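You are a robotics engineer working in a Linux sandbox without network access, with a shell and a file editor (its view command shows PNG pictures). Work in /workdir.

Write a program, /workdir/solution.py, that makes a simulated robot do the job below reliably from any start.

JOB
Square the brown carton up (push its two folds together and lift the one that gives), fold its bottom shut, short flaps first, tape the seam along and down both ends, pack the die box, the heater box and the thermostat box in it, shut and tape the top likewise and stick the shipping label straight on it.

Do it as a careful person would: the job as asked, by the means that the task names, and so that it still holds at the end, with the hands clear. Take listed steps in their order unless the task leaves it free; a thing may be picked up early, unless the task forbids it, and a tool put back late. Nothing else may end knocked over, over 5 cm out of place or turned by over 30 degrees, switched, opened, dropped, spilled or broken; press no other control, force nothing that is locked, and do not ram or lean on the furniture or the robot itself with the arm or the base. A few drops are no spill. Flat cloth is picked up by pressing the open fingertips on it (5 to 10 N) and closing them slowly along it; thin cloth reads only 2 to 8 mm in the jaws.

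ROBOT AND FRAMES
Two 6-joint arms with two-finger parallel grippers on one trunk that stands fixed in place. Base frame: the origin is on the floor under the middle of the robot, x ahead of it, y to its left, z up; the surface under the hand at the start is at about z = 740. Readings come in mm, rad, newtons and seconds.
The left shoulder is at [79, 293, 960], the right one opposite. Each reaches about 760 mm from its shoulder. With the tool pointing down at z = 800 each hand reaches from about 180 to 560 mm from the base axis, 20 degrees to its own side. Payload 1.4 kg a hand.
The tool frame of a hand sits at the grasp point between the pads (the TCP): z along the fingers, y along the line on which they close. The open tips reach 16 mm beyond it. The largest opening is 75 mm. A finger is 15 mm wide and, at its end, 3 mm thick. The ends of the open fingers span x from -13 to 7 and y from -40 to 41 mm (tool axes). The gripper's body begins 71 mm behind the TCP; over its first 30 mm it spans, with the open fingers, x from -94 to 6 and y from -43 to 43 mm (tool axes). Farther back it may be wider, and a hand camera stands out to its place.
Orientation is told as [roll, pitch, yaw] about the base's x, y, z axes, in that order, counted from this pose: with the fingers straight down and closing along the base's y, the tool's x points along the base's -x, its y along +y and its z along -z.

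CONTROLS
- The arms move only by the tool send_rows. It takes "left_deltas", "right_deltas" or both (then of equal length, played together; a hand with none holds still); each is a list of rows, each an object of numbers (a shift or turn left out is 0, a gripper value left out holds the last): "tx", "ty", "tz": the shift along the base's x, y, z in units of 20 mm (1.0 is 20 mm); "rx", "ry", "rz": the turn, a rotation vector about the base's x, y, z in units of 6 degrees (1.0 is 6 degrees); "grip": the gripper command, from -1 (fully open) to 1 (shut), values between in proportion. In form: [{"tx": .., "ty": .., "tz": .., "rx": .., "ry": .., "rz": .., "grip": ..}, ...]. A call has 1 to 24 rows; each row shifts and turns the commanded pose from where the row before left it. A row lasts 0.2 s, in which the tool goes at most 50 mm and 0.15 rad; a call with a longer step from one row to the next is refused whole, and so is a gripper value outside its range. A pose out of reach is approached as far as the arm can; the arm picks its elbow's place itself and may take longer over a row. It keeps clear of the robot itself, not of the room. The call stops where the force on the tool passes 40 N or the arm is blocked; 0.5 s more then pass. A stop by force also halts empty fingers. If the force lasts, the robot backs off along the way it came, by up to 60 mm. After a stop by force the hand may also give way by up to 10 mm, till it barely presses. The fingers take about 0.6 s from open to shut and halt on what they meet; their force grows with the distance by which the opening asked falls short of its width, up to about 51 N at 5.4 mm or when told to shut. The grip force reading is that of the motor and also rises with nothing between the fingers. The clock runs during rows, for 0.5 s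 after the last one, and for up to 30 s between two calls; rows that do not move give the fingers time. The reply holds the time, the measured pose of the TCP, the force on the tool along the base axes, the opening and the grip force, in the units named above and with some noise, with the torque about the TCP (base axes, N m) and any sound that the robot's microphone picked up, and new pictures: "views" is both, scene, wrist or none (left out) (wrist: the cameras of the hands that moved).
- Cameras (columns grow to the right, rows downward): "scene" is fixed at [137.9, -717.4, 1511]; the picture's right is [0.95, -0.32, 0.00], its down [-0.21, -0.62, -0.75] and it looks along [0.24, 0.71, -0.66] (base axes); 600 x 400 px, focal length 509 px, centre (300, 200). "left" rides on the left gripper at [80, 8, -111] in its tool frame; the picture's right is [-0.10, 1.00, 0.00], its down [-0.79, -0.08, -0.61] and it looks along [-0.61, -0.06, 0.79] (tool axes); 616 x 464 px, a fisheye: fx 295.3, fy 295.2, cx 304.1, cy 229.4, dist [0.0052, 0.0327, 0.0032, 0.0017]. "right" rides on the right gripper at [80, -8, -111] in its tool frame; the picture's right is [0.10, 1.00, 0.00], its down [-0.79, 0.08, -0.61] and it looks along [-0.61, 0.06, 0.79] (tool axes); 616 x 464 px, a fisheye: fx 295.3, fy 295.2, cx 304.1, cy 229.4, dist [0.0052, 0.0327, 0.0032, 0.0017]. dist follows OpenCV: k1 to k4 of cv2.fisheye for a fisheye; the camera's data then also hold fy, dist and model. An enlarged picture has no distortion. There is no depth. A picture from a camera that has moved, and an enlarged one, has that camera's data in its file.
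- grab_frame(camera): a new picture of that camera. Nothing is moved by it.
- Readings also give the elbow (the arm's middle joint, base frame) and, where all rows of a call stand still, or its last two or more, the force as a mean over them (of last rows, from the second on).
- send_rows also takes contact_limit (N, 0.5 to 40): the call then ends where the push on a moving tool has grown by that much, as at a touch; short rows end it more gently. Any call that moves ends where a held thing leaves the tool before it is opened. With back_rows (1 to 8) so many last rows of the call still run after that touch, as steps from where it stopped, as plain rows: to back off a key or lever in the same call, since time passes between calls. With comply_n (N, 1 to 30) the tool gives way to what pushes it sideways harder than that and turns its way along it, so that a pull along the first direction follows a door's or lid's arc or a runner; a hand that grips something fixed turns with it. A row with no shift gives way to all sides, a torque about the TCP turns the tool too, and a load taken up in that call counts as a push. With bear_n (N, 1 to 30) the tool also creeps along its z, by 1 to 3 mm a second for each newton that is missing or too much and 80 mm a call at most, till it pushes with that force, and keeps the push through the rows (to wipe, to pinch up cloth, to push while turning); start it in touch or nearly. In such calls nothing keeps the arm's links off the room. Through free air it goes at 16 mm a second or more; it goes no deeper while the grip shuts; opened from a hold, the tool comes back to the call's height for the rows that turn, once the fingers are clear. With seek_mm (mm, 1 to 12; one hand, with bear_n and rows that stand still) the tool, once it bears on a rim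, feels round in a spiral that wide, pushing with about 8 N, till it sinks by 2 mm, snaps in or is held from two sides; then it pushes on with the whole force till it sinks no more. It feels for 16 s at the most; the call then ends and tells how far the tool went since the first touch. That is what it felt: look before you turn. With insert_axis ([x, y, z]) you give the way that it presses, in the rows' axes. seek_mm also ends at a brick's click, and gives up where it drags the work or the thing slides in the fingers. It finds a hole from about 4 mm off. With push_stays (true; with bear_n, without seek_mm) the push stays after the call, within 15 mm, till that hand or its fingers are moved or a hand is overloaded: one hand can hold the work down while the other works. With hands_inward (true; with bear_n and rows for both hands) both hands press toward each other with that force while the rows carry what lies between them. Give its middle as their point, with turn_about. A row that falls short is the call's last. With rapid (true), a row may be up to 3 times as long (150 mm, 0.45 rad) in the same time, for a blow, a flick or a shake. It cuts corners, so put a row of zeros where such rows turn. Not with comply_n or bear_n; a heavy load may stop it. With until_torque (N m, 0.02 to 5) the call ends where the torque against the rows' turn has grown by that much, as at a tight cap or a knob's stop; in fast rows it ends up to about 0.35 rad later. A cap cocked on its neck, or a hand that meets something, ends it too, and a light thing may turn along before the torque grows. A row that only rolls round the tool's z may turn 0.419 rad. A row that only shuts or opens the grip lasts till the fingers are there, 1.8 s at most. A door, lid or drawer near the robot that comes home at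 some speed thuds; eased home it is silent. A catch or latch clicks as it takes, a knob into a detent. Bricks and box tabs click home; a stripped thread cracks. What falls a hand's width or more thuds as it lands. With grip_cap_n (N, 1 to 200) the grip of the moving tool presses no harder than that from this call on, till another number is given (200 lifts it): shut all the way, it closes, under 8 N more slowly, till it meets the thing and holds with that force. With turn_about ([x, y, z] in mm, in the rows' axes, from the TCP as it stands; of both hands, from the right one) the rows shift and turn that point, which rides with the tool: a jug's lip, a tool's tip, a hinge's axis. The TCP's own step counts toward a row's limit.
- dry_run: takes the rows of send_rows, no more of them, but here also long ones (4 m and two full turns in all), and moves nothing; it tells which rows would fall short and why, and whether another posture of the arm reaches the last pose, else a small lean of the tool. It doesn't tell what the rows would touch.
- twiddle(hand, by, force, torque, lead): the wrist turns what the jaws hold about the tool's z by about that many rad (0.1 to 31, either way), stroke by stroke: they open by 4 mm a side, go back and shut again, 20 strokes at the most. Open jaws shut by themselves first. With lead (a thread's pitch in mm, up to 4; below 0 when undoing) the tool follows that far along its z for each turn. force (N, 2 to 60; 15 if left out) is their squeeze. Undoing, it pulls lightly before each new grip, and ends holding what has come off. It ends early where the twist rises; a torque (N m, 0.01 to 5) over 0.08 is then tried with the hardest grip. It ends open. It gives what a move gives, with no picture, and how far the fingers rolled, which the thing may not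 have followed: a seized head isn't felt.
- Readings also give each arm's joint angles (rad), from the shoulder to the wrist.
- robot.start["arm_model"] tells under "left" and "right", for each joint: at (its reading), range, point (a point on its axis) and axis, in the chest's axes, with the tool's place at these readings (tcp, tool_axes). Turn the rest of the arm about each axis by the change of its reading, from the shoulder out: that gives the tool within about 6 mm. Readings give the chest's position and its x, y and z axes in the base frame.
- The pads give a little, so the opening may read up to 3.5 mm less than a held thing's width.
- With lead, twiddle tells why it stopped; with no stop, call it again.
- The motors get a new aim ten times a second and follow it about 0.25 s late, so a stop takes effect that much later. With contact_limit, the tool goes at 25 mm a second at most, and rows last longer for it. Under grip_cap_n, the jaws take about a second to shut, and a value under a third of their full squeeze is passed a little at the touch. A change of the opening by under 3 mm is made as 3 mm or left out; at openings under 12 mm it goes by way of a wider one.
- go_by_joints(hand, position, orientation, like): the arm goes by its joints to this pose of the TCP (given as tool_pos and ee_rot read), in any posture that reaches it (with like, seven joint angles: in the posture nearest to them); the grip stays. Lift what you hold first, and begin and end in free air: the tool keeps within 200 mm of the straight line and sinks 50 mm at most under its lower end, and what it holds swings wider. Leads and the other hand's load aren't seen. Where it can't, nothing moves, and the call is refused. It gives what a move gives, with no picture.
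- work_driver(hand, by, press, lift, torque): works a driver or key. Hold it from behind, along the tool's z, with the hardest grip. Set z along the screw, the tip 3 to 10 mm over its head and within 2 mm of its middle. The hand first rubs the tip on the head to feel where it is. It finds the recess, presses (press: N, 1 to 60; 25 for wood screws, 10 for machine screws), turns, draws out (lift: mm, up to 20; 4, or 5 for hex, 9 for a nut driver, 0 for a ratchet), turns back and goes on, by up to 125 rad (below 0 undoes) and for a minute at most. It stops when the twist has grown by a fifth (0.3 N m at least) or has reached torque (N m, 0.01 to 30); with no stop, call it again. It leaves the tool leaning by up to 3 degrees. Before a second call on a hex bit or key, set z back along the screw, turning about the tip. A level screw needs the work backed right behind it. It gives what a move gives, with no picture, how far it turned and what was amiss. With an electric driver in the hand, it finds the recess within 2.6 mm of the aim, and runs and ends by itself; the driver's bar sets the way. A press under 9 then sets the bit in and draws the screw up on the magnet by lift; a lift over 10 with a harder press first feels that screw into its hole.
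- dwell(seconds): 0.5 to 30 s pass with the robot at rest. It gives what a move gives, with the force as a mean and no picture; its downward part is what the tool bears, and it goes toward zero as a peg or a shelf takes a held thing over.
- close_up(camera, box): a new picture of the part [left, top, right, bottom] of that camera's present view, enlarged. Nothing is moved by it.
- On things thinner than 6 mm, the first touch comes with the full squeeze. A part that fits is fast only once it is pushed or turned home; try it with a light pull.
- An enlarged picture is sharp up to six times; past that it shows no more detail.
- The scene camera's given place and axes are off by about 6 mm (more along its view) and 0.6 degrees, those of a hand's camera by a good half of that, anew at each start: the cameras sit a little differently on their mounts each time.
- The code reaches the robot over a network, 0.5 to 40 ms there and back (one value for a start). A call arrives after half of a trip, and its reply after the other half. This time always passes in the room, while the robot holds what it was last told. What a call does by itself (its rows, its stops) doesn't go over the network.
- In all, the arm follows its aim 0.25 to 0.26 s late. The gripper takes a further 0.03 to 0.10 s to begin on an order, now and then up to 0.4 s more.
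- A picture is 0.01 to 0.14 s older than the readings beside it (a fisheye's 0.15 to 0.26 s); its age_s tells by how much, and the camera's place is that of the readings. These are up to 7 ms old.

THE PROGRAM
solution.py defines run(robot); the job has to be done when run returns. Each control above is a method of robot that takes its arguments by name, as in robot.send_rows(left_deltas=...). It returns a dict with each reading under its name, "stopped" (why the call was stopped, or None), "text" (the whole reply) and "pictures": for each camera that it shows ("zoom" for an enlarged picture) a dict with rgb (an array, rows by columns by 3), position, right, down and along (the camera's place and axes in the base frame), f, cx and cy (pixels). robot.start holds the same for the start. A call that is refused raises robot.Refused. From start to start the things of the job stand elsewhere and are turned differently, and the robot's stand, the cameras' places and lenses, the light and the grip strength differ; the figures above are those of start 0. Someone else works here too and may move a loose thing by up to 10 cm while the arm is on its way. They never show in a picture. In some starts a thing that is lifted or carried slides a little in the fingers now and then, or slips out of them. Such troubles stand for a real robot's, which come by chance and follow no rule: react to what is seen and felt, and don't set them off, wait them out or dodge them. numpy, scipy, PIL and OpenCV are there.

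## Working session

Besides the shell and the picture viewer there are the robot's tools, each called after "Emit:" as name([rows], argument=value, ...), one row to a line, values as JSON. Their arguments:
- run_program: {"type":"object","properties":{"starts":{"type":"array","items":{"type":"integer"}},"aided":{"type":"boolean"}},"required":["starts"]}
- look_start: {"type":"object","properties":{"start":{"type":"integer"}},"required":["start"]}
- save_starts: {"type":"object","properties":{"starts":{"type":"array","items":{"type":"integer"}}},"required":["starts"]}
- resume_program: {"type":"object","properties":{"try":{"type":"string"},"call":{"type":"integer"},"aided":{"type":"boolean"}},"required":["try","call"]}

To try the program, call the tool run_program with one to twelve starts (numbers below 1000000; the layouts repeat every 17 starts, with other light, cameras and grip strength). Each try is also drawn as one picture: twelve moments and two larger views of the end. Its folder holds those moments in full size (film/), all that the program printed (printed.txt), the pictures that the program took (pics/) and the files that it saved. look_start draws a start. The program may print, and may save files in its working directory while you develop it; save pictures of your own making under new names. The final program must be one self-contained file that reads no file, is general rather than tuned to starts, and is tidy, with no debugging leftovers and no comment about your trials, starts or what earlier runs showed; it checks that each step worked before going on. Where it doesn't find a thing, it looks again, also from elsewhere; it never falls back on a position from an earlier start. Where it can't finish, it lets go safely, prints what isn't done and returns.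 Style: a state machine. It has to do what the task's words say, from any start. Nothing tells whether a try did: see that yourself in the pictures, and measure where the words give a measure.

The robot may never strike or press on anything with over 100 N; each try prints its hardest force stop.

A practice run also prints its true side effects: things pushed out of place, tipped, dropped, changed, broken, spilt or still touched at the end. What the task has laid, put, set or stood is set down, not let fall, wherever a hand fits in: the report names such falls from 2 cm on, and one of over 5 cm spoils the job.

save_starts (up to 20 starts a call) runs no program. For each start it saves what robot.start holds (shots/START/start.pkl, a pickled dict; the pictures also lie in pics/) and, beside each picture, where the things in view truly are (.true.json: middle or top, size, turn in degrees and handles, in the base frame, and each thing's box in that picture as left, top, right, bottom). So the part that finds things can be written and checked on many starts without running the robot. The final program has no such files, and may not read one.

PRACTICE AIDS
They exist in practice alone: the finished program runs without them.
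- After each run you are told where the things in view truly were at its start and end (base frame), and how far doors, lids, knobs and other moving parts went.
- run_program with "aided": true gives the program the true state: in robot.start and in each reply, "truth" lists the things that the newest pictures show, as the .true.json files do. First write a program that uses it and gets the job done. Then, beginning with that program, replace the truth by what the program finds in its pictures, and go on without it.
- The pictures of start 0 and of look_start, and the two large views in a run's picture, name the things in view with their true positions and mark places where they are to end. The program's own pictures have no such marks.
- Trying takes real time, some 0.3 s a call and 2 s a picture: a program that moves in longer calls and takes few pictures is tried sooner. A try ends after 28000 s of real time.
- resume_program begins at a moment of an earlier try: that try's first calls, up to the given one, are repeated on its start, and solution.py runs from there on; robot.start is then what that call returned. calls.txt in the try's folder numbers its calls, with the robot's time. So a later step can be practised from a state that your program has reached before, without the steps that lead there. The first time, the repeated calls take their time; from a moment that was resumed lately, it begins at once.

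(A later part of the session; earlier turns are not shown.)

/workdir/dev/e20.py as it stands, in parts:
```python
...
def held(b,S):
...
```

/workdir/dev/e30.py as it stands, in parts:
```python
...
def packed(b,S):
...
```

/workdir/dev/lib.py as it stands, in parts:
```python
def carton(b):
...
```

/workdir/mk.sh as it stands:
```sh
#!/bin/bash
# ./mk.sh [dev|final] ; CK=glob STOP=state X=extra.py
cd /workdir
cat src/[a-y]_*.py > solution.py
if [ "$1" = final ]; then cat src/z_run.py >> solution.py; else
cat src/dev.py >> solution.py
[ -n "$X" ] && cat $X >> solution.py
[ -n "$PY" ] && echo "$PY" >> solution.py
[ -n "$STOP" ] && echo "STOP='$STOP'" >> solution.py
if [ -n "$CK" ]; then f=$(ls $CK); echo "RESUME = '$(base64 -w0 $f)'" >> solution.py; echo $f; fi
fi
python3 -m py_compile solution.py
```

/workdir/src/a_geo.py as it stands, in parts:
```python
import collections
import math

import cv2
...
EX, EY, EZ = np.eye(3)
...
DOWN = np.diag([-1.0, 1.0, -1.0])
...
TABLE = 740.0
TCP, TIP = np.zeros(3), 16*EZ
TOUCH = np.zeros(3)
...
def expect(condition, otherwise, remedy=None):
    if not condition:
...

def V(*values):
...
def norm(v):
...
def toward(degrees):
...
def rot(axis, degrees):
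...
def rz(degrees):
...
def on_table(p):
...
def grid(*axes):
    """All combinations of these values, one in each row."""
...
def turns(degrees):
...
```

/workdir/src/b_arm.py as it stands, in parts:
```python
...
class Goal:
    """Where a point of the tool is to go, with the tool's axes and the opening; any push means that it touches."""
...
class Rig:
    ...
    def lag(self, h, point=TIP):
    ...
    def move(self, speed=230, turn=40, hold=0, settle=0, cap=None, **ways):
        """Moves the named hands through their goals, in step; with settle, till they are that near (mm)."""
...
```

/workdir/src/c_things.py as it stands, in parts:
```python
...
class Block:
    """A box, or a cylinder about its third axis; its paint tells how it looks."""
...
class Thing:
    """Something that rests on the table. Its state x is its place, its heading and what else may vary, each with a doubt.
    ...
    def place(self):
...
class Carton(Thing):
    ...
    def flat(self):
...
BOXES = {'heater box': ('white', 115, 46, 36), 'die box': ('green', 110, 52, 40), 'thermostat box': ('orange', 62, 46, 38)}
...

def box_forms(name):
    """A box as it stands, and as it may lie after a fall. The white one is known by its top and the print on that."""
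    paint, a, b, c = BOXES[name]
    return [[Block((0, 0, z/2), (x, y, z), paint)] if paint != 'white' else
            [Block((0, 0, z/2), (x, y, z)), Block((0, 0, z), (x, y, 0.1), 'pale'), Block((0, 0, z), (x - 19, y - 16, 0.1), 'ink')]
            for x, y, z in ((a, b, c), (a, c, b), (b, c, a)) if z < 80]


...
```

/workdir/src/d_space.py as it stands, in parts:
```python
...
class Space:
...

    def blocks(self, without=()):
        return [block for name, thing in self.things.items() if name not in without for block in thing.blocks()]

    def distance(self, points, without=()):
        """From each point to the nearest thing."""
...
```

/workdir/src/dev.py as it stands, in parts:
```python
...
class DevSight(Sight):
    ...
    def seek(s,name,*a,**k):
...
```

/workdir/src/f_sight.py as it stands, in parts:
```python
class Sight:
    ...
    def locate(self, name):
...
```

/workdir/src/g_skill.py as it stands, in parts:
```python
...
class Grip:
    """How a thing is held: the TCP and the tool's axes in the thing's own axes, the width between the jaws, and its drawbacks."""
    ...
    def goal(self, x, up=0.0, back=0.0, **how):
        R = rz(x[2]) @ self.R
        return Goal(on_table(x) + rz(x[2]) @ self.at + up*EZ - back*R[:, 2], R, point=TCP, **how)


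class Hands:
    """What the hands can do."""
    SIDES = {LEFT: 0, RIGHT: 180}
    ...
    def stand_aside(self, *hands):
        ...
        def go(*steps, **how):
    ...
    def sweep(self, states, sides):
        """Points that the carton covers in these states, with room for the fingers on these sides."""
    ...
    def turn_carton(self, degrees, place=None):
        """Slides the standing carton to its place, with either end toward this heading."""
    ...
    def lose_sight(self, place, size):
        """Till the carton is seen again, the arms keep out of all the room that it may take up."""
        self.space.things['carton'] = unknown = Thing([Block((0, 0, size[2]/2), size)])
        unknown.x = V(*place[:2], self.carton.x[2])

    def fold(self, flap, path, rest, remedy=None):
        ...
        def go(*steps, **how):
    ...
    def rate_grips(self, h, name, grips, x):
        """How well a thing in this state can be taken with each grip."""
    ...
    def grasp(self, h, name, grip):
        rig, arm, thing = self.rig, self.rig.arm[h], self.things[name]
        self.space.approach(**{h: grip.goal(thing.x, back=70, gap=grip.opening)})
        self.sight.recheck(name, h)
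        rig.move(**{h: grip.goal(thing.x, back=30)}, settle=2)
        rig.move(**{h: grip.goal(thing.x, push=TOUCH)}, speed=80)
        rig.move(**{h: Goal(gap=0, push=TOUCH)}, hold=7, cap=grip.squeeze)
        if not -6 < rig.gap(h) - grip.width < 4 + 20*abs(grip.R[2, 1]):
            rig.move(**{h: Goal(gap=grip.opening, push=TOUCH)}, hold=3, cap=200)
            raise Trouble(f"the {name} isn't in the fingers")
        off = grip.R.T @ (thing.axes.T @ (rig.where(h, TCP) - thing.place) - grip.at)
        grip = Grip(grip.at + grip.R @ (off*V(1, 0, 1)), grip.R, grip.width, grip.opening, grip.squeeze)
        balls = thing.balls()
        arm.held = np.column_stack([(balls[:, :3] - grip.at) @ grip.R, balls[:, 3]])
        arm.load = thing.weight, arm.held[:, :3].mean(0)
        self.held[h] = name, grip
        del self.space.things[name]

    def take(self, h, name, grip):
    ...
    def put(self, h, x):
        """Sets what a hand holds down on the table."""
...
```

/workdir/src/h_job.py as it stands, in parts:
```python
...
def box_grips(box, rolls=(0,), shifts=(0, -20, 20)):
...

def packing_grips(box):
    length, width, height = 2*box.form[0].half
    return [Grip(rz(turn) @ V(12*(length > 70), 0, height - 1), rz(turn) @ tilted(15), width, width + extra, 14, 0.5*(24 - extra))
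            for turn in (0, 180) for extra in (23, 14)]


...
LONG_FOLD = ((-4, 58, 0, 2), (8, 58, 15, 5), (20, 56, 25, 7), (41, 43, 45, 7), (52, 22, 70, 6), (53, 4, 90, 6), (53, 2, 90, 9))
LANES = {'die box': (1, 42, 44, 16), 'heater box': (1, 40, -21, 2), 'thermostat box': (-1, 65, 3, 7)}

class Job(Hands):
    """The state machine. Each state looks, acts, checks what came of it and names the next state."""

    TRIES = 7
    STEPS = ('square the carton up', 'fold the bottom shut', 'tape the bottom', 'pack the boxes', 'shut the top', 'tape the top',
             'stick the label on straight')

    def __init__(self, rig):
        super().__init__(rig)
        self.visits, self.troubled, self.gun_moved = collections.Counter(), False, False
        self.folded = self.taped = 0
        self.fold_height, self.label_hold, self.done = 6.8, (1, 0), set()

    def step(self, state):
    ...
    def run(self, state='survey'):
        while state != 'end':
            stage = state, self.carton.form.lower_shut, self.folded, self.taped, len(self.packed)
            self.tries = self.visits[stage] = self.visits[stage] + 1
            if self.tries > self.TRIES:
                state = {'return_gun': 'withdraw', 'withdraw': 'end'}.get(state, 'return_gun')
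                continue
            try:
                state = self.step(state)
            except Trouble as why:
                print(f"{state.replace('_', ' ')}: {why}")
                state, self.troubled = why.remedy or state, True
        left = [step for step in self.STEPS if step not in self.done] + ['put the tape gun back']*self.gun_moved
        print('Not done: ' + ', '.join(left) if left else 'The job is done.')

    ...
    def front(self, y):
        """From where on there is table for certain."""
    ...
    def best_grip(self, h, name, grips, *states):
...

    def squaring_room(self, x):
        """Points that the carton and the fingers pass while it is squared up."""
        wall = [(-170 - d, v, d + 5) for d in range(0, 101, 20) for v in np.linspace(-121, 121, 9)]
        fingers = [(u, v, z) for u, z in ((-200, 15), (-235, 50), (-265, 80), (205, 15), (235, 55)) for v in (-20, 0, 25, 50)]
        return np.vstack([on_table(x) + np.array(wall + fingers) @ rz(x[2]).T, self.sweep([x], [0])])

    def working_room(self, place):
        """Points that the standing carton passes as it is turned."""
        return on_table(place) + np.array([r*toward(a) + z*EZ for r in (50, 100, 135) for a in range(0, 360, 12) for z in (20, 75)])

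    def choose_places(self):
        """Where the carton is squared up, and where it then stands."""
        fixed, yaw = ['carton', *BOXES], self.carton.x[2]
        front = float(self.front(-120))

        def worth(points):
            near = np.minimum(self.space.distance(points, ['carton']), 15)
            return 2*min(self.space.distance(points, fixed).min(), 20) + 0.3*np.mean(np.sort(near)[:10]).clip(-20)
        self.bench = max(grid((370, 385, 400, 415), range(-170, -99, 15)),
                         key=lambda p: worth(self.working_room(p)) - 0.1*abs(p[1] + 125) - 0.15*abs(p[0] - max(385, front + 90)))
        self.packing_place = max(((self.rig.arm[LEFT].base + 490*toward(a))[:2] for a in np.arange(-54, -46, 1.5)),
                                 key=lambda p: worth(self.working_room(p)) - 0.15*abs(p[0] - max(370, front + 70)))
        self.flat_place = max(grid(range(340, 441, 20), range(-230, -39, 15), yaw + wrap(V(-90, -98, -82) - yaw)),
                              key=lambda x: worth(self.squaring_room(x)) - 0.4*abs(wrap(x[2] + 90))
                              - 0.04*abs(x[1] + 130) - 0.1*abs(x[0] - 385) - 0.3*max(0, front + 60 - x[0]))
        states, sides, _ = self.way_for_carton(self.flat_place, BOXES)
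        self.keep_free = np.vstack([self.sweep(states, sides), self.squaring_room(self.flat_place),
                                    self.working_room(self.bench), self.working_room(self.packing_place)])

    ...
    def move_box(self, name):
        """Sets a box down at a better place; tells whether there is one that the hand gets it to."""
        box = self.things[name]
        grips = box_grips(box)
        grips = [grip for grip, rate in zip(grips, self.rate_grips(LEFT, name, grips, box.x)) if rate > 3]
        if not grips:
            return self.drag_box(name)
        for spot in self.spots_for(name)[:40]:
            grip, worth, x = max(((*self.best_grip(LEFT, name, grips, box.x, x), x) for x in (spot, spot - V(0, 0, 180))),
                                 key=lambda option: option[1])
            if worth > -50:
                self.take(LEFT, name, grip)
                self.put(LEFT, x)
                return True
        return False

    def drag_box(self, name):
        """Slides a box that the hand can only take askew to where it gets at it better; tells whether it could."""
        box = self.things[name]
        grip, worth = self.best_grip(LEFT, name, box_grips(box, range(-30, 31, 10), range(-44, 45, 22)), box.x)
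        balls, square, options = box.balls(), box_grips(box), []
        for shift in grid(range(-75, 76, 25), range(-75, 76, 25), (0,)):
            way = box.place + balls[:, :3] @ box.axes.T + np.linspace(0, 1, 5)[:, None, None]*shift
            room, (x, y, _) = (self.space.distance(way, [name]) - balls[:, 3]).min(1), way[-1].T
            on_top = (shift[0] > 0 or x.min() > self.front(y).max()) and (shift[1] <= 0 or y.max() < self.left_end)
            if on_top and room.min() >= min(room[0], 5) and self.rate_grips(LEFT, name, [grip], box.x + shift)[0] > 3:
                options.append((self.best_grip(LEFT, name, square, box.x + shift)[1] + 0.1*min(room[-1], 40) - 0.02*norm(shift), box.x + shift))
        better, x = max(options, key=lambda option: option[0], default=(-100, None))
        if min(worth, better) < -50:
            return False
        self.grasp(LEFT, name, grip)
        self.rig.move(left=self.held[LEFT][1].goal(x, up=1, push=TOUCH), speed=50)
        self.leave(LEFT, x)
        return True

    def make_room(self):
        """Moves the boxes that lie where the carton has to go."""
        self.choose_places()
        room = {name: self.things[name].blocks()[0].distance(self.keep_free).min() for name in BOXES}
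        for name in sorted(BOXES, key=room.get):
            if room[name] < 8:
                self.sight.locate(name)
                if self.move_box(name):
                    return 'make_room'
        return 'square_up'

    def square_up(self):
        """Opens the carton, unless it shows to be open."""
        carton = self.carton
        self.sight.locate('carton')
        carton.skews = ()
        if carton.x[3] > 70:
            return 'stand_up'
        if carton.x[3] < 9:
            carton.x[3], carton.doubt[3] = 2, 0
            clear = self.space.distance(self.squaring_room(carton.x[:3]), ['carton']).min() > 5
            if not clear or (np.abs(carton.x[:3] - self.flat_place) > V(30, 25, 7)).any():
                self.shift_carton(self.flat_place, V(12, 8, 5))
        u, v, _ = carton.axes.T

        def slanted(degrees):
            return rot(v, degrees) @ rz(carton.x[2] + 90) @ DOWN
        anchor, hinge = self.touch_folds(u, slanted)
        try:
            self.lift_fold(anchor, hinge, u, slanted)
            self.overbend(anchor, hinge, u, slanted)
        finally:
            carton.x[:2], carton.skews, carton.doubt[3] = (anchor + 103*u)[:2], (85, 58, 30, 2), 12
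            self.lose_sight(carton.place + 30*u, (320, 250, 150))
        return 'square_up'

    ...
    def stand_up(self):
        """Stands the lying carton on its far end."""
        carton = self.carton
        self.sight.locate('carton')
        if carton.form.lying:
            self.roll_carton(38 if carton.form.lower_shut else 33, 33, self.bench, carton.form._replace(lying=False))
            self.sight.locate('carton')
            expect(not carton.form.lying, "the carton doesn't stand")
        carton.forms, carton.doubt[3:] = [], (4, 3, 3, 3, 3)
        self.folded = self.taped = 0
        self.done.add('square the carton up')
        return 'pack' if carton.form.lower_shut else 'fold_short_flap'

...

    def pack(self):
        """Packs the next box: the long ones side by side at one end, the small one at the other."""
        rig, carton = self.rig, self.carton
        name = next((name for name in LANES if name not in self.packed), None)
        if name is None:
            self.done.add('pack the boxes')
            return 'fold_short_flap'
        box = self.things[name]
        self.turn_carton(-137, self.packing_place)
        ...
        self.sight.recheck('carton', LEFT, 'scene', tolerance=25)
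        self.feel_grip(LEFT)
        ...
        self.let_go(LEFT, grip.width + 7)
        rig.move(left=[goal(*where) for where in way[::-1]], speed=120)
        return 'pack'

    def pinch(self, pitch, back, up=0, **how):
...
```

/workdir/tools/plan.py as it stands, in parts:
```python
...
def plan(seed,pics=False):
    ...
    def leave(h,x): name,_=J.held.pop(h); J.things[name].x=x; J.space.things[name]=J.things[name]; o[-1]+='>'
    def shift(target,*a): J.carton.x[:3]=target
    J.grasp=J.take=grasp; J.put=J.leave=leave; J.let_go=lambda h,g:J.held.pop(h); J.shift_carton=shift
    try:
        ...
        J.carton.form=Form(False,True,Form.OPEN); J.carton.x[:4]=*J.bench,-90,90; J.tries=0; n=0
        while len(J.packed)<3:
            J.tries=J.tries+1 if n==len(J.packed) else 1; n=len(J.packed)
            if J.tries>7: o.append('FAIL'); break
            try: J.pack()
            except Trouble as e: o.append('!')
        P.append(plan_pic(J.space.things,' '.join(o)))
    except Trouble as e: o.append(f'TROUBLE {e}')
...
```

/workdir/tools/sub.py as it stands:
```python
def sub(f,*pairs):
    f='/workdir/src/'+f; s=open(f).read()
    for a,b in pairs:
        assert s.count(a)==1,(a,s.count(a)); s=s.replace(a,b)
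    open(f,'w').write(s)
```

```bash
cd /workdir; sed -n 1,30p src/a_geo.py; cat > /tmp/e.py <<'E'
exec(open('tools/sub.py').read())
sub('a_geo.py',("import collections\n","import collections\nimport contextlib\n"))
sub('d_space.py',('''    def blocks(self, without=()):
''','''    @contextlib.contextmanager
    def supposing(self, changes):
        """For a while other things stand in for the named ones; None takes one away."""
        before = self.things
        self.things = {name: thing for name, thing in (before | changes).items() if thing}
        try:
            yield
        finally:
            self.things = before

    def blocks(self, without=()):
'''))
sub('c_things.py',('''def box_forms(name):''','''def bulk(x, size):
    """A plain box that stands for something else."""
    thing = Thing([Block((0, 0, size[2]/2), size)])
    thing.x = x
    return thing


def box_forms(name):'''))
sub('g_skill.py',('''        self.space.things['carton'] = unknown = Thing([Block((0, 0, size[2]/2), size)])
        unknown.x = V(*place[:2], self.carton.x[2])
''','''        self.space.things['carton'] = bulk(V(*place[:2], self.carton.x[2]), size)
'''),
('''        return Goal(on_table(x) + rz(x[2]) @ self.at + up*EZ - back*R[:, 2], R, point=TCP, **how)
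''','''        return Goal(on_table(x) + rz(x[2]) @ self.at + up*EZ - back*R[:, 2], R, point=TCP, **how)

    def moved(self, shift, turn=np.eye(3)):
        return Grip(shift + turn @ self.at, turn @ self.R, self.width, self.opening, self.squeeze, self.cost)
'''),
('''        rig.move(**{h: Goal(gap=0, push=TOUCH)}, hold=7, cap=grip.squeeze)
''','''        expect(norm(rig.lag(h, TCP)) < 9, f"the hand doesn't get down to the {name}")
        rig.move(**{h: Goal(gap=0, push=TOUCH)}, hold=7, cap=grip.squeeze)
'''),
('''        grip = Grip(grip.at + grip.R @ (off*V(1, 0, 1)), grip.R, grip.width, grip.opening, grip.squeeze)
''','''        grip = grip.moved(grip.R @ (off*V(1, 0, 1)))
'''))
s=open('src/h_job.py').read()
a=s.index("    def squaring_room(self, x):"); b=s.index("    def working_room(")
s=s[:a]+'''    def squaring_room(self, x):
        """Points that the carton and the hands pass while it is squared up."""
        wall = [(-170 - d, v, d + 5) for d in range(0, 101, 20) for v in np.linspace(-121, 121, 9)]
        hands = [u*EX + (HAND_RIM - back*EZ) @ (rot(EY, slant) @ rz(90) @ DOWN).T
                 for u, slant, back in ((-185, -28, 16), (-190, -41, 16), (-190, -41, 55), (186, 25, 16))]
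        return np.vstack([on_table(x) + np.vstack([wall, *hands]) @ rz(x[2]).T, self.sweep([x], [0])])

'''+s[b:]
a=s.index("        self.packing_place = max("); b=s.index("        self.flat_place = max(")
s=s[:a]+'''        base = self.rig.arm[LEFT].base
        self.packing_place = max(((base + r*toward(a))[:2] for r, a in grid((490, 505, 518), np.arange(-55.5, -46, 1.5))),
                                 key=lambda p: worth(self.working_room(p)) - 0.15*abs(p[0] - max(370, front + 70)) - 0.02*norm(p - base[:2]))
'''+s[b:]
a=s.index("        self.keep_free = np.vstack("); b=s.index("    def drag_box(")
s=s[:a]+'''        self.keep_free = np.vstack([self.sweep(states, sides), self.squaring_room(self.flat_place), self.packing_room()])

    def packing_room(self):
        return np.vstack([self.working_room(self.bench), self.working_room(self.packing_place)])

    def rate_packing(self, name, xs, **changes):
        """How well a box in these states can be taken when its turn has come, and the carton stands ready."""
        places, R = np.column_stack([xs[:, :2], np.full(len(xs), TABLE)]), turns(xs[:, 2])
        gone = dict.fromkeys(self.order[:self.order.index(name) + 1])
        with self.space.supposing(changes | gone | {'carton': bulk(V(*self.packing_place, PACKING), (216, 156, 176))}):
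            return np.max([np.min([self.space.rate(LEFT, places + R @ (grip.at - back*grip.R[:, 2]), R @ grip.R, TCP, gap=grip.opening)
                                   for back in (0, 35, 70)], 0) for grip in packing_grips(name)], 0)

    def spots_for(self, name, keep_free, needed):
        """Free places for a box, the handiest first; it can be taken from there for packing at least as well as needed."""
        xs = grid(range(220, 541, 20), np.arange(60, self.left_end, 20), range(0, 180, 15))
        R, part = turns(xs[:, 2]), box_forms(name)[0][0]
        places = np.column_stack([xs[:, :2], np.full(len(xs), TABLE)])
        rim = places[:, None] + (part.centre + grid(np.linspace(-1, 1, 6), (-1, 0, 1), (0,))*part.half) @ np.swapaxes(R, 1, 2)
        room = self.space.distance(rim, [name]).min(1)
        keep = (room > 16) & (rim[..., 1].max(1) < self.left_end) & (rim[..., 0].min(1) > self.front(xs[:, 1]) - 10)
        xs, R, places, room = xs[keep], R[keep], places[keep], room[keep]
        aside, reach = part.distance((keep_free - places[:, None]) @ R).min(1), self.rate_packing(name, xs)
        worth = (np.clip(reach, -5, 15) + 0.4*np.minimum(room, 50) + np.minimum(aside, 22)
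                 - 0.02*np.linalg.norm(places - self.things[name].place, axis=1))
        return [xs[k] for k in np.argsort(-worth) if reach[k] > needed and aside[k] > 8]

    def move_box(self, name, keep_free, needed):
        """Sets a box down at a better place, and flat if it lies on its side; tells whether the hand could get it to one."""
        box, options = self.things[name], []
        _, width, height = 2*box.form[0].half
        grips = [grip for grip in box_grips(box) if width > height or grip.width == width]
        rates = self.rate_grips(LEFT, name, grips, box.x)
        if rates.max() < 3:
            return self.drag_box(name)

        def tipped(grip, side):
            """The grip in which a box on its side stands on an edge, and falls flat when it is let go."""
            turn = rot(EX, 58*side)
            return grip.moved(side*(turn @ V(0, width/2, 0) + height/2*EY), turn) if width < height else grip
        ways = [(grip, side, rate) for grip, rate in zip(grips, rates) if rate > 3 for side in (1, -1)[:1 + int(width < height)]]
        earlier = [other for other in self.order[len(self.packed):self.order.index(name)]]
        for spot in self.spots_for(name, keep_free, needed)[:120]:
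            there = {name: bulk(spot, 2*box_forms(name)[0][0].half)}
            spared = sum(min(5, self.rate_packing(other, self.things[other].x[None], **there)[0]) for other in earlier)
            for x in (spot, spot - V(0, 0, 180)):
                ends = self.rate_grips(LEFT, name, [tipped(grip, side) for grip, side, _ in ways], x)
                options += [(min(rate, end, 15) - grip.cost + spared - 0.3*len({id(o[4]) for o in options}), grip, side, x, spot)
                            for (grip, side, rate), end in zip(ways, ends) if end > 3]
            if len({id(o[4]) for o in options}) > 12:
                break
        if options:
            _, grip, side, x, _ = max(options, key=lambda option: option[0])
            self.take(LEFT, name, grip)
            self.held[LEFT], box.form, box.forms = (name, tipped(self.held[LEFT][1], side)), box_forms(name)[0], box_forms(name)*int(width < height)
            self.put(LEFT, x)
        return bool(options)

'''+s[b:]
a=s.index("    def make_room(self):"); b=s.index("    def square_up(self):")
s=s[:a]+'''    def make_room(self):
        """Moves the boxes that lie where the carton has to go."""
        self.choose_places()
        for name in self.order:
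            if self.things[name].blocks()[0].distance(self.keep_free).min() < 6:
                self.sight.locate(name)
                if self.move_box(name, self.keep_free, -100):
                    return 'make_room'
        return 'square_up'

'''+s[b:]
a=s.index("    def pack(self):"); b=s.index("        self.take(LEFT, name, grip)\n        _, a, w, lean")
s=s[:a]+'''    def find_box(self):
        """Looks for the next box, and at first or after a mishap also for what lies round it."""
        if len(self.packed) == len(self.order):
            self.done.add('pack the boxes')
            return 'fold_short_flap'
        carton, (name, *others) = self.carton, self.order[len(self.packed):]
        box = self.things[name]
        self.sight.locate('carton')
        for other in ['label feeder', *others]*(self.tries > 1 or not self.packed):
            self.sight.seek(other, [LEFT])
        if not self.sight.seek(name, [LEFT]) or (np.abs((box.place - carton.place) @ carton.axes)[:2] < carton.reach()).all():
            expect(box.forms and self.tries > 2, f"can't find the {name}")
            print(f'The {name} slipped out on its way and lies nowhere on the table: it is taken to be in the carton.')
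            self.packed.append(name)
            del self.space.things[name]
            return 'find_box'
        _, width, height = box.form[0].half
        return 'pack' if width > height and self.rate_packing(name, box.x[None])[0] > 3 else 'ready_box'

    def ready_box(self):
        """Lays the next box so that it can be taken for packing; if need be the carton makes way for that, or another box goes first."""
        name = self.order[len(self.packed)]
        if not self.move_box(name, self.packing_room(), 5):
            self.turn_carton(-90, self.bench - V(0, 45))
            if not self.move_box(name, self.packing_room(), 5):
                self.order.append(self.order.pop(len(self.packed)))
        return 'find_box'

    def pack(self):
        """Packs the next box: the long ones side by side at one end, the small one at the other."""
        rig, name = self.rig, self.order[len(self.packed)]
        box = self.things[name]
        self.turn_carton(PACKING, self.packing_place)
        self.stand_aside(RIGHT)
        grip, worth = self.best_grip(LEFT, name, packing_grips(name), box.x)
        expect(worth > -50 or self.rate_grips(LEFT, name, [grip], box.x)[0] > -3, f'no way to take the {name}', 'ready_box')
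'''+s[b:]
open('src/h_job.py','w').write(s)
sub('h_job.py',('''def packing_grips(box):
    length, width, height = 2*box.form[0].half
''','''def packing_grips(name):
    _, length, width, height = BOXES[name]
'''),
("LANES = {","PACKING = -137\nHAND_RIM = np.vstack([grid(np.linspace(-94, 6, 6), (-43, 43), (-71,)), grid((-94, -44, 6), (-26, 26), (-58,)), grid((-33, 6), (-10, 10), (-22,))])\nLANES = {"),
("self.fold_height, self.label_hold, self.done = 6.8, (1, 0), set()","self.fold_height, self.label_hold, self.order, self.done = 6.8, (1, 0), list(LANES), set()"),
("return 'pack' if carton.form.lower_shut else 'fold_short_flap'","return 'find_box' if carton.form.lower_shut else 'fold_short_flap'"),
('''        rig.move(left=[goal(*where) for where in way[::-1]], speed=120)
        return 'pack'
''','''        rig.move(left=[goal(*where) for where in way[::-1]], speed=120)
        return 'find_box'
'''),
("state, self.troubled = why.remedy or state, True","state, self.troubled = why.remedy or self.REMEDIES.get(state, state), True"),
("    TRIES = 7\n","    TRIES = 7\n    REMEDIES = {'pack': 'find_box', 'ready_box': 'find_box'}\n"),
("earlier = [other for other in self.order[len(self.packed):self.order.index(name)]]","earlier = self.order[len(self.packed):self.order.index(name)]"))
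sub('../tools/plan.py',('''        while len(J.packed)<3:
            J.tries=J.tries+1 if n==len(J.packed) else 1; n=len(J.packed)
            if J.tries>7: o.append('FAIL'); break
            try: J.pack()
            except Trouble as e: o.append('!')
''','''        st='find_box'; vis=collections.Counter()
        while len(J.packed)<3:
            vis[st,len(J.packed)]+=1; J.tries=vis[st,len(J.packed)]
            if J.tries>7: o.append('FAIL'); break
            try: st=getattr(J,st)()
            except Trouble as e: o.append('!'); st=e.remedy or 'find_box'
        if J.packed!=list(LANES): o.append('ORDER')
'''),("    def shift(target,*a): J.carton.x[:3]=target","    def shift(target,*a): J.carton.x[:3]=target; o.extend(['park']*int(target[1]<J.bench[1]-40))"))
E
python /tmp/e.py; time python tools/plan.py 0 51
```

```text
import collections
import math

import cv2
import numpy as np
from scipy.spatial.transform import Rotation

EX, EY, EZ = np.eye(3)
FLAT = np.array([1.0, 1.0, 0.0])
DOWN = np.diag([-1.0, 1.0, -1.0])
HANDS = LEFT, RIGHT = ('left', 'right')
OTHER = {LEFT: RIGHT, RIGHT: LEFT}
TABLE = 740.0
TCP, TIP = np.zeros(3), 16*EZ
TOUCH = np.zeros(3)
CORNERS = np.array([(x, y, z) for x in (-1, 1) for y in (-1, 1) for z in (-1, 1)], float)


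class Trouble(Exception):
    """A step did not work; where trying it again won't help, remedy names the state that does."""

    def __init__(self, why, remedy=None):
        super().__init__(why)
        self.remedy = remedy


def expect(condition, otherwise, remedy=None):
    if not condition:
        raise Trouble(otherwise, remedy)

0: he> th> | di he th;  1: di> th> | di he> he th;  2: he> | di> di he th;  3: di> | di> di he th;  4: di> th> | di he th;  5: di> | di hec5 th> th;  6: di> | di he thc7> th;  7: di> | di> di hec8> he th;  8: di> he> | di he park park park park park park park FAIL ORDER;  9: thc6> | di> di he th;  10: | di he thc6> th;  11: th> | dic12> di he> he th;  12: dic4> | di he th;  13: di> th> | di he th;  14: he> | di he th;  15: th> | dic7> di he th;  16: di> th> | di he> he th;  17: di> | di he th;  18: di> | di he> he> he th;  19: | dic4> di he th> th;  20: th> | di he th;  21: he> | di he th;  22: he> | park hec5 th> th park park park park park park park FAIL ORDER;  23: di> | di park he> he th;  24: di> | di> di he thc6> th;  25: di> he> | di he park park park park park park park FAIL ORDER;  26: he> | di he th;  27: th> | di he> he th;  28: di> | di> di he th;  29: he> th> | di he th;  30: he> th> | di> di he th;  31: th> | di he th;  32: di> | di he thc6> th;  33: di> he> | di he th> th;  34: he> th> | di he th;  35: dic5> th> | di> di he th;  36: | di> di he th;  37: | di he th> th;  38: he> | di he th;  39: di> | di park th> th park park park park park park park FAIL ORDER;  40: th> | di he> he th;  41: | di he th> th;  42: di> th> | di park th park park park park park park park FAIL ORDER;  43: di> | di he> he th;  44: | di> di he th> th;  45: he> | dic12> di> di he th;  46: di> | di he th;  47: di> th> | di he th;  48: he> | di he th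;  49: th> | di hec8> he th;  50: di> he> | di he th;  
real	5m22.960s
user	9m37.064s
sys	0m3.660s
```

```bash
cd /workdir; python tools/plan.py - 22 25 39 42
```

```text
22: he> | park hec5 th> th park park park park park park park FAIL ORDER
25: di> he> | di he park park park park park park park FAIL ORDER
39: di> | di park th> th park park park park park park park FAIL ORDER
42: di> th> | di park th park park park park park park park FAIL ORDER
```

View /tmp/m.png

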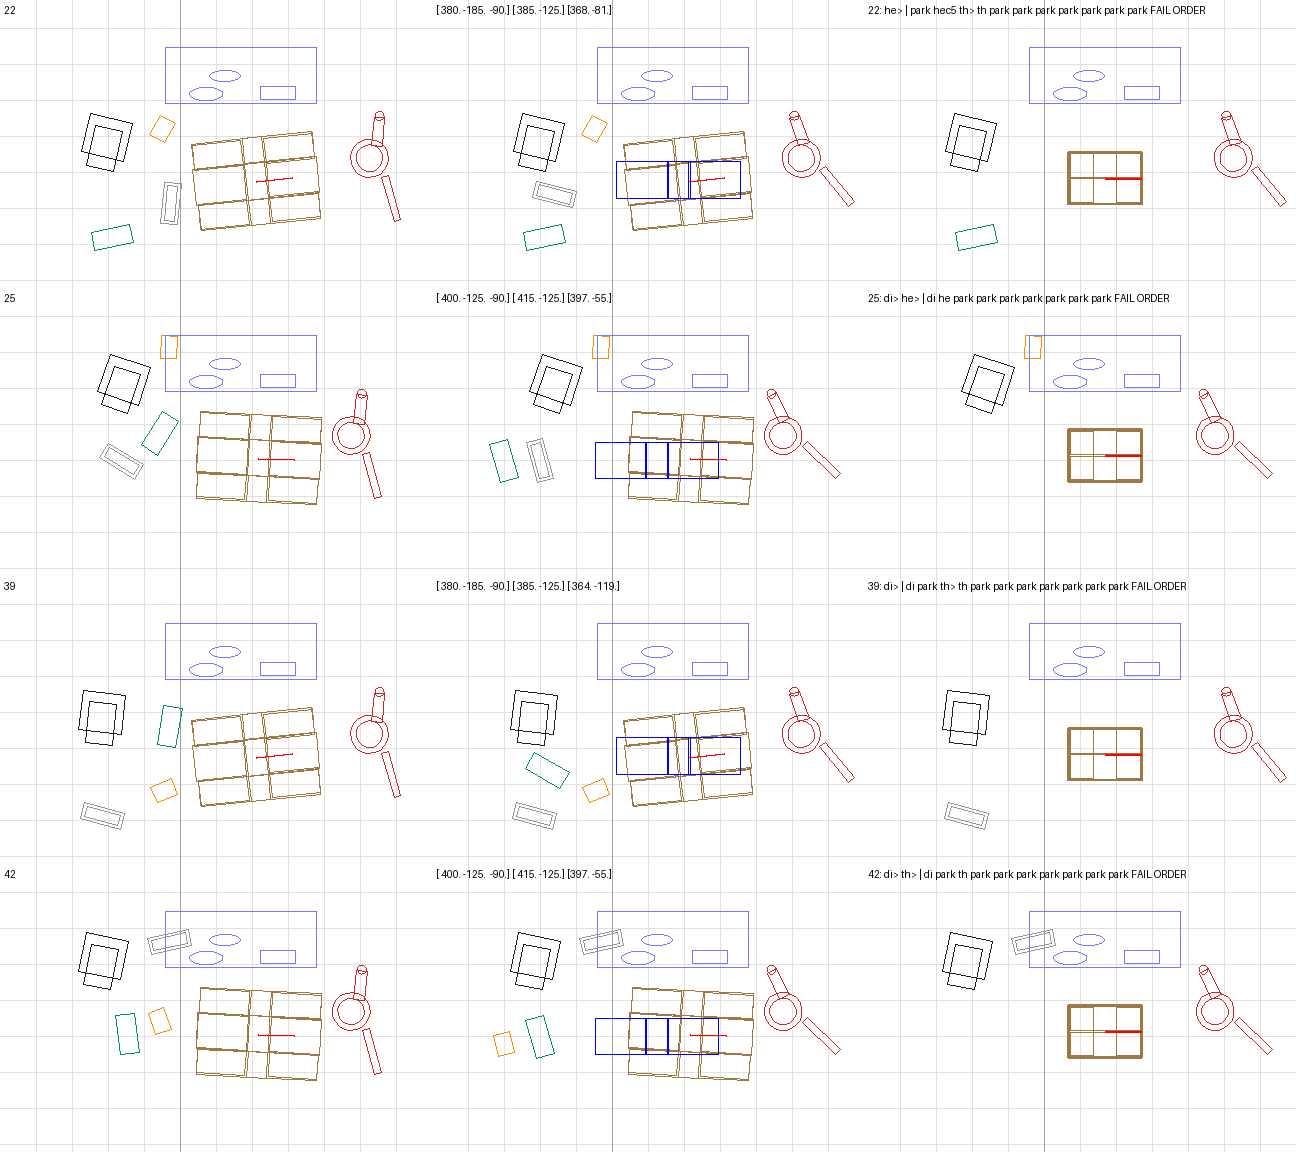

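```bash
cd /workdir; cat > /tmp/e.py <<'E'
exec(open('tools/sub.py').read())
s=open('src/h_job.py').read()
a=s.index("        for spot in self.spots_for(name, keep_free, needed)[:120]:"); b=s.index("    def drag_box(")
s=s[:a]+'''        ends, flat = [tipped(grip, side) for grip, side, _ in ways], box_forms(name)[0]
        for spot in self.spots_for(name, keep_free, needed)[:120]:
            found = [(min(rate, end, 15) - grip.cost, grip, side, x) for x in (spot, spot - V(0, 0, 180))
                     for (grip, side, rate), end in zip(ways, self.rate_grips(LEFT, name, ends, x)) if end > 3]
            if found and len(options) < 12:
                worth, *how = max(found, key=lambda option: option[0])
                there = {name: bulk(spot, 2*flat[0].half)}
                spared = sum(min(5, self.rate_packing(other, self.things[other].x[None], **there)[0]) for other in earlier)
                options.append((worth + spared - 0.3*len(options), *how))
            elif found:
                break
        if options:
            _, grip, side, x = max(options, key=lambda option: option[0])
            self.take(LEFT, name, grip)
            self.held[LEFT], box.form = (name, tipped(self.held[LEFT][1], side)), flat
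            self.put(LEFT, x)
        return bool(options)

'''+s[b:]
open('src/h_job.py','w').write(s)
E
python /tmp/e.py; python tools/plan.py 14 17
PY="MAXT=6" ./mk.sh
```

```text
14: he> | di he th;  15: th> | dic7> di he th;  16: di> th> | di he> he th;  
```

Emit:
run_program(starts=[15,16,9,6], aided=true)

```text
start 15: the program ran to its end; ended at 1638 s after 1070 calls; force stops 0; side effects: none; picture: runs/089_start15/film.png
truly, at the start (base frame, mm): brown carton middle [337.0, -79.0, 742.0], turned -123.0 degrees; die box middle [240.0, 128.0, 760.0], turned -69.0 degrees; brown carton inside top [300.0, -55.0, 813.0], turned -123.0 degrees; heater box middle [310.0, 338.0, 758.0], turned 105.0 degrees; thermostat box middle [362.0, 154.0, 759.0], turned 119.0 degrees; shipping label middle [481.0, 168.0, 815.0], turned -89.0 degrees; brown carton left bottom flap middle [284.0, -9.0, 748.0], turned to 0.0 degrees (shut 90.0, open 0.0); brown carton front bottom flap middle [265.0, -32.0, 742.0], turned to 0.0 degrees (shut 90.0, open 0.0); brown carton left wall middle [353.0, -54.0, 748.0], turned to 2.0 degrees (shut 90.0, open 0.0); brown carton back bottom flap middle [188.0, -149.0, 751.0], turned to 0.0 degrees (shut 90.0, open 0.0); brown carton back wall middle [261.0, -196.0, 751.0], turned to 178.0 degrees (shut 90.0, open 0.0); brown carton left top flap middle [422.0, -99.0, 748.0], turned to 0.0 degrees (shut 90.0, open 0.0); brown carton front top flap middle [409.0, -126.0, 742.0], turned to 0.0 degrees (shut 90.0, open 0.0); brown carton right wall middle [244.0, -222.0, 744.0], turned to 2.0 degrees (shut 90.0, open 0.0); brown carton back top flap middle [333.0, -243.0, 751.0], turned to 0.0 degrees (shut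 90.0, open 0.0); brown carton right top flap middle [313.0, -266.0, 744.0], turned to -0.0 degrees (shut 90.0, open 0.0)
truly, at the end (base frame, mm): brown carton middle [432.0, -65.0, 793.0], turned -38.0 degrees; shipping label middle [481.0, 168.0, 815.0], turned -89.0 degrees; brown carton front top flap middle [410.0, -94.0, 843.0], turned to 89.9 degrees (shut 90.0, open 0.0); brown carton back top flap middle [367.0, -151.0, 843.0], turned to 89.9 degrees (shut 90.0, open 0.0); brown carton back wall middle [345.0, -179.0, 792.0], turned to 90.8 degrees (shut 90.0, open 0.0); brown carton left top flap middle [337.0, -81.0, 840.0], turned to 89.7 degrees (shut 90.0, open 0.0); brown carton right top flap middle [440.0, -164.0, 839.0], turned to 89.7 degrees (shut 90.0, open 0.0); brown carton left wall middle [308.0, -60.0, 793.0], turned to 89.2 degrees (shut 90.0, open 0.0); brown carton back bottom flap middle [367.0, -151.0, 742.0], turned to 89.9 degrees (shut 90.0, open 0.0); brown carton right wall middle [468.0, -185.0, 793.0], turned to 89.2 degrees (shut 90.0, open 0.0); leaflet middle [700.0, -55.0, 873.0], turned -92.0 degrees; label feeder middle [507.0, 168.0, 777.0], turned -89.0 degrees; red tape gun middle [392.0, -502.0, 769.0], turned 44.0 degrees
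truly, parts that move: brown carton left bottom flap turns from 90 (shut) to 0 (open) degrees: 0 at the start, 0 to 140.6 on the way, 89.7 at the end; brown carton front bottom flap turns from 90 (shut) to 0 (open) degrees: 0 at the start, 0 to 90.4 on the way, 89.9 at the end; brown carton left wall turns from 90 (shut) to 0 (open) degrees: 2 at the start, 2 to 135 on the way, 89.2 at the end; brown carton back bottom flap turns from 90 (shut) to 0 (open) degrees: 0 at the start, 0 to 90.4 on the way, 89.9 at the end; brown carton back wall turns from 90 (shut) to 0 (open) degrees: 178 at the start, 45 to 178 on the way, 90.8 at the end; brown carton left top flap turns from 90 (shut) to 0 (open) degrees: 0 at the start, 0 to 138.5 on the way, 89.7 at the end; brown carton front top flap turns from 90 (shut) to 0 (open) degrees: 0 at the start, -2.1 to 90.3 on the way, 89.9 at the end; brown carton right wall turns from 90 (shut) to 0 (open) degrees: 2 at the start, 2 to 135 on the way, 89.2 at the end
tape end: the carton doesn't go where it should
tape end: the carton doesn't go where it should
tape end: the carton doesn't go where it should
tape end: the carton doesn't go where it should
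tape end: the carton doesn't go where it should
tape end: the carton doesn't go where it should
Not done: tape the top, stick the label on straight, put the tape gun back
calls 1070 t 1638

start 16: the program ran to its end; ended at 266 s after 173 calls; force stops 5, the hardest at 50 N; side effects: sc label is still touched; picture: runs/089_start16/film.png
truly, at the start (base frame, mm): brown carton middle [350.0, -191.0, 742.0], turned -90.0 degrees; die box middle [265.0, 36.0, 760.0], turned 179.0 degrees; brown carton inside top [306.0, -191.0, 813.0], turned -90.0 degrees; heater box middle [318.0, 165.0, 758.0], turned -80.0 degrees; thermostat box middle [375.0, -19.0, 759.0], turned -168.0 degrees; shipping label middle [455.0, 161.0, 815.0], turned -82.0 degrees; brown carton left bottom flap middle [268.0, -161.0, 748.0], turned to 0.0 degrees (shut 90.0, open 0.0); brown carton left wall middle [350.0, -161.0, 748.0], turned to 2.0 degrees (shut 90.0, open 0.0); brown carton front bottom flap middle [264.0, -191.0, 742.0], turned to 0.0 degrees (shut 90.0, open 0.0); label feeder middle [480.0, 165.0, 777.0], turned -82.0 degrees; brown carton left top flap middle [433.0, -160.0, 748.0], turned to 0.0 degrees (shut 90.0, open 0.0); brown carton front top flap middle [437.0, -190.0, 742.0], turned to 0.0 degrees (shut 90.0, open 0.0); brown carton back bottom flap middle [265.0, -331.0, 751.0], turned to 0.0 degrees (shut 90.0, open 0.0); brown carton back wall middle [351.0, -331.0, 751.0], turned to 178.0 degrees (shut 90.0, open 0.0); brown carton right bottom flap middle [269.0, -361.0, 744.0], turned to -0.0 degrees (shut 90.0, open 0.0); brown carton right wall middle [351.0, -361.0, 744.0], turned to 2.0 degrees (shut 90.0, open 0.0)
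truly, at the end (base frame, mm): brown carton middle [344.0, -39.0, 742.0], turned -83.0 degrees; die box middle [408.0, 299.0, 760.0], turned -180.0 degrees; brown carton inside top [300.0, -44.0, 813.0], turned -83.0 degrees; heater box middle [318.0, 165.0, 758.0], turned -80.0 degrees; thermostat box middle [263.0, 300.0, 759.0], turned 120.0 degrees; shipping label middle [455.0, 161.0, 821.0], turned -81.0 degrees; brown carton left wall middle [339.0, 2.0, 781.0], turned to 30.5 degrees (shut 90.0, open 0.0); brown carton right wall middle [365.0, -199.0, 778.0], turned to 30.5 degrees (shut 90.0, open 0.0); brown carton left bottom flap middle [257.0, -9.0, 781.0], turned to 0.1 degrees (shut 90.0, open 0.0); brown carton left top flap middle [421.0, 12.0, 781.0], turned to 0.0 degrees (shut 90.0, open 0.0); brown carton back wall middle [360.0, -158.0, 817.0], turned to 149.5 degrees (shut 90.0, open 0.0); brown carton right bottom flap middle [283.0, -209.0, 777.0], turned to -0.0 degrees (shut 90.0, open 0.0); brown carton right top flap middle [446.0, -188.0, 777.0], turned to -0.0 degrees (shut 90.0, open 0.0); brown carton back bottom flap middle [274.0, -169.0, 817.0], turned to 0.0 degrees (shut 90.0, open 0.0); brown carton back top flap middle [445.0, -147.0, 817.0], turned to 0.0 degrees (shut 90.0, open 0.0); brown carton front bottom flap middle [259.0, -50.0, 742.0], turned to 0.1 degrees (shut 90.0, open 0.0)
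truly, parts that move: brown carton left bottom flap turns from 90 (shut) to 0 (open) degrees: 0 at the start, 0 to 0.1 on the way, 0.1 at the end; brown carton left wall turns from 90 (shut) to 0 (open) degrees: 2 at the start, 2 to 101.1 on the way, 30.5 at the end; brown carton front bottom flap turns from 90 (shut) to 0 (open) degrees: 0 at the start, 0 to 0.1 on the way, 0.1 at the end; brown carton left top flap turns from 90 (shut) to 0 (open) degrees: 0 at the start, 0 to 0 on the way, 0 at the end; brown carton front top flap turns from 90 (shut) to 0 (open) degrees: 0 at the start, 0 to 0.1 on the way, 0.1 at the end; brown carton back bottom flap turns from 90 (shut) to 0 (open) degrees: 0 at the start, 0 to 0 on the way, 0 at the end; brown carton back wall turns from 90 (shut) to 0 (open) degrees: 178 at the start, 78.9 to 178 on the way, 149.5 at the end; brown carton right bottom flap turns from 90 (shut) to 0 (open) degrees: -0 at the start, -0 to -0 on the way, -0 at the end
square up: the left and right hand was stopped: stopped in row 4 (left hand): the arm was blocked (hand on something outside); the commanded pose is now the measured one
square up: the left and right hand was stopped: stopped in row 4 (left hand): the force on the tool passed its limit at 50 N (the readings are from after the stop); the commanded pose is now the measured one
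square up: the left and right hand was stopped: stopped in row 4 (left hand): the force on the tool passed its limit at 47 N (the readings are from after the stop); the commanded pose is now the measured one
square up: the left and right hand was stopped: stopped in row 3 (left hand): the force on the tool passed its limit at 40 N (the readings are from after the stop); the commanded pose is now the measured one
square up: the left and right hand was stopped: stopped in row 4 (left hand): the force on the tool passed its limit at 45 N (the readings are from after the stop); the commanded pose is now the measured one
square up: the left and right hand was stopped: stopped in row 4 (left hand): the force on the tool passed its limit at 46 N (the readings are from after the stop); the commanded pose is now the measured one
Not done: square the carton up, fold the bottom shut, tape the bottom, pack the boxes, shut the top, tape the top, stick the label on straight, put the tape gun back
calls 173 t 266

start 9: the program ran to its end; ended at 267 s after 202 calls; force stops 1, the hardest at 40 N; side effects: none; picture: runs/089_start9/film.png
truly, at the start (base frame, mm): brown carton middle [420.0, -150.0, 742.0], turned -98.0 degrees; die box middle [254.0, 74.0, 760.0], turned -20.0 degrees; brown carton inside top [376.0, -144.0, 813.0], turned -98.0 degrees; heater box middle [304.0, 228.0, 758.0], turned -44.0 degrees; thermostat box middle [379.0, 88.0, 759.0], turned 90.0 degrees; shipping label middle [468.0, 97.0, 815.0], turned -101.0 degrees; brown carton back bottom flap middle [315.0, -277.0, 751.0], turned to 0.0 degrees (shut 90.0, open 0.0); brown carton front bottom flap middle [335.0, -138.0, 742.0], turned to 0.0 degrees (shut 90.0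, open 0.0); brown carton back wall middle [400.0, -289.0, 751.0], turned to 178.0 degrees (shut 90.0, open 0.0); brown carton left bottom flap middle [343.0, -109.0, 748.0], turned to 0.0 degrees (shut 90.0, open 0.0); brown carton left wall middle [424.0, -120.0, 748.0], turned to 2.0 degrees (shut 90.0, open 0.0); label feeder middle [494.0, 92.0, 777.0], turned -101.0 degrees; brown carton back top flap middle [486.0, -301.0, 751.0], turned to 0.0 degrees (shut 90.0, open 0.0); brown carton front top flap middle [506.0, -162.0, 742.0], turned to 0.0 degrees (shut 90.0, open 0.0); brown carton left top flap middle [506.0, -132.0, 748.0], turned to 0.0 degrees (shut 90.0, open 0.0); leaflet middle [692.0, -260.0, 873.0], turned -84.0 degrees
truly, at the end (base frame, mm): brown carton middle [346.0, -84.0, 742.0], turned -81.0 degrees; die box middle [254.0, 74.0, 760.0], turned -20.0 degrees; brown carton inside top [302.0, -91.0, 813.0], turned -81.0 degrees; heater box middle [304.0, 228.0, 758.0], turned -44.0 degrees; thermostat box middle [438.0, 237.0, 759.0], turned 105.0 degrees; shipping label middle [475.0, 128.0, 815.0], turned -133.0 degrees; brown carton left wall middle [336.0, -15.0, 807.0], turned to 63.2 degrees (shut 90.0, open 0.0); brown carton back wall middle [356.0, -146.0, 871.0], turned to 116.8 degrees (shut 90.0, open 0.0); brown carton left top flap middle [417.0, -2.0, 807.0], turned to 0.0 degrees (shut 90.0, open 0.0); brown carton left bottom flap middle [254.0, -28.0, 807.0], turned to 0.0 degrees (shut 90.0, open 0.0); brown carton right wall middle [367.0, -216.0, 805.0], turned to 63.2 degrees (shut 90.0, open 0.0); brown carton back bottom flap middle [271.0, -160.0, 870.0], turned to 0.1 degrees (shut 90.0, open 0.0); brown carton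 back top flap middle [441.0, -133.0, 870.0], turned to 0.0 degrees (shut 90.0, open 0.0); brown carton right bottom flap middle [285.0, -228.0, 805.0], turned to -0.0 degrees (shut 90.0, open 0.0); brown carton front top flap middle [432.0, -71.0, 742.0], turned to 0.4 degrees (shut 90.0, open 0.0); brown carton front bottom flap middle [261.0, -97.0, 742.0], turned to 0.1 degrees (shut 90.0, open 0.0)
truly, parts that move: brown carton back bottom flap turns from 90 (shut) to 0 (open) degrees: 0 at the start, 0 to 0.1 on the way, 0.1 at the end; brown carton front bottom flap turns from 90 (shut) to 0 (open) degrees: 0 at the start, 0 to 0.1 on the way, 0.1 at the end; brown carton back wall turns from 90 (shut) to 0 (open) degrees: 178 at the start, 79.2 to 178 on the way, 116.8 at the end; brown carton left bottom flap turns from 90 (shut) to 0 (open) degrees: 0 at the start, 0 to 0 on the way, 0 at the end; brown carton left wall turns from 90 (shut) to 0 (open) degrees: 2 at the start, 2 to 100.8 on the way, 63.2 at the end; brown carton back top flap turns from 90 (shut) to 0 (open) degrees: 0 at the start, 0 to 0 on the way, 0 at the end; brown carton front top flap turns from 90 (shut) to 0 (open) degrees: 0 at the start, 0 to 0.4 on the way, 0.4 at the end; brown carton left top flap turns from 90 (shut) to 0 (open) degrees: 0 at the start, 0 to 0 on the way, 0 at the end
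square up: the left and right hand was stopped: stopped in row 5 (left hand): the arm was blocked (hand on something outside); the commanded pose is now the measured one
square up: the left and right hand was stopped: stopped in row 7 (left hand): the arm was blocked (hand on something outside); the commanded pose is now the measured one
square up: the fingers slip over the fold
square up: the carton doesn't open
square up: the carton doesn't open
square up: the left hand was stopped: stopped in row 6 (left hand): the force on the tool passed its limit at 40 N (the readings are from after the stop); the commanded pose is now the measured one
Not done: square the carton up, fold the bottom shut, tape the bottom, pack the boxes, shut the top, tape the top, stick the label on straight, put the tape gun back
calls 202 t 267

start 6: the program ran to its end; ended at 1343 s after 862 calls; force stops 0; side effects: none; picture: runs/089_start6/film.png
truly, at the start (base frame, mm): brown carton middle [443.0, -40.0, 742.0], turned -69.0 degrees; die box middle [438.0, 140.0, 760.0], turned -147.0 degrees; brown carton inside top [402.0, -56.0, 813.0], turned -69.0 degrees; heater box middle [418.0, 330.0, 758.0], turned -87.0 degrees; thermostat box middle [602.0, 91.0, 759.0], turned -126.0 degrees; shipping label middle [577.0, 272.0, 815.0], turned -53.0 degrees; brown carton left bottom flap middle [356.0, -41.0, 748.0], turned to 0.0 degrees (shut 90.0, open 0.0); brown carton front bottom flap middle [363.0, -70.0, 742.0], turned to 0.0 degrees (shut 90.0, open 0.0); brown carton left wall middle [433.0, -12.0, 748.0], turned to 2.0 degrees (shut 90.0, open 0.0); brown carton back bottom flap middle [412.0, -201.0, 751.0], turned to 0.0 degrees (shut 90.0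, open 0.0); brown carton left top flap middle [510.0, 17.0, 748.0], turned to 0.0 degrees (shut 90.0, open 0.0); brown carton back wall middle [493.0, -171.0, 751.0], turned to 178.0 degrees (shut 90.0, open 0.0); brown carton front top flap middle [524.0, -9.0, 742.0], turned to 0.0 degrees (shut 90.0, open 0.0); label feeder middle [598.0, 287.0, 777.0], turned -53.0 degrees; brown carton back top flap middle [573.0, -140.0, 751.0], turned to 0.0 degrees (shut 90.0, open 0.0)
truly, at the end (base frame, mm): brown carton middle [483.0, -93.0, 792.0], turned -67.0 degrees; shipping label middle [396.0, -137.0, 845.0], turned -158.0 degrees; label feeder middle [598.0, 287.0, 777.0], turned -53.0 degrees; red tape gun middle [528.0, -363.0, 769.0], turned 23.0 degrees
truly, parts that move: brown carton left bottom flap turns from 90 (shut) to 0 (open) degrees: 0 at the start, 0 to 141.5 on the way, 89.7 at the end; brown carton front bottom flap turns from 90 (shut) to 0 (open) degrees: 0 at the start, 0 to 90.4 on the way, 90 at the end; brown carton left wall turns from 90 (shut) to 0 (open) degrees: 2 at the start, 2 to 135 on the way, 89.3 at the end; brown carton back bottom flap turns from 90 (shut) to 0 (open) degrees: 0 at the start, 0 to 90.3 on the way, 90 at the end; brown carton left top flap turns from 90 (shut) to 0 (open) degrees: 0 at the start, 0 to 138.3 on the way, 90 at the end; brown carton back wall turns from 90 (shut) to 0 (open) degrees: 178 at the start, 45 to 178 on the way, 90.7 at the end; brown carton front top flap turns from 90 (shut) to 0 (open) degrees: 0 at the start, -1.3 to 90.3 on the way, 90.2 at the end; brown carton back top flap turns from 90 (shut) to 0 (open) degrees: 0 at the start, 0 to 90.4 on the way, 90.3 at the end
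square up: the fingers slip over the fold
square up: the fingers slip over the fold
ready box: the thermostat box is no longer where it was
pack: the hand doesn't get down to the thermostat box
The job is done.
calls 862 t 1343
```

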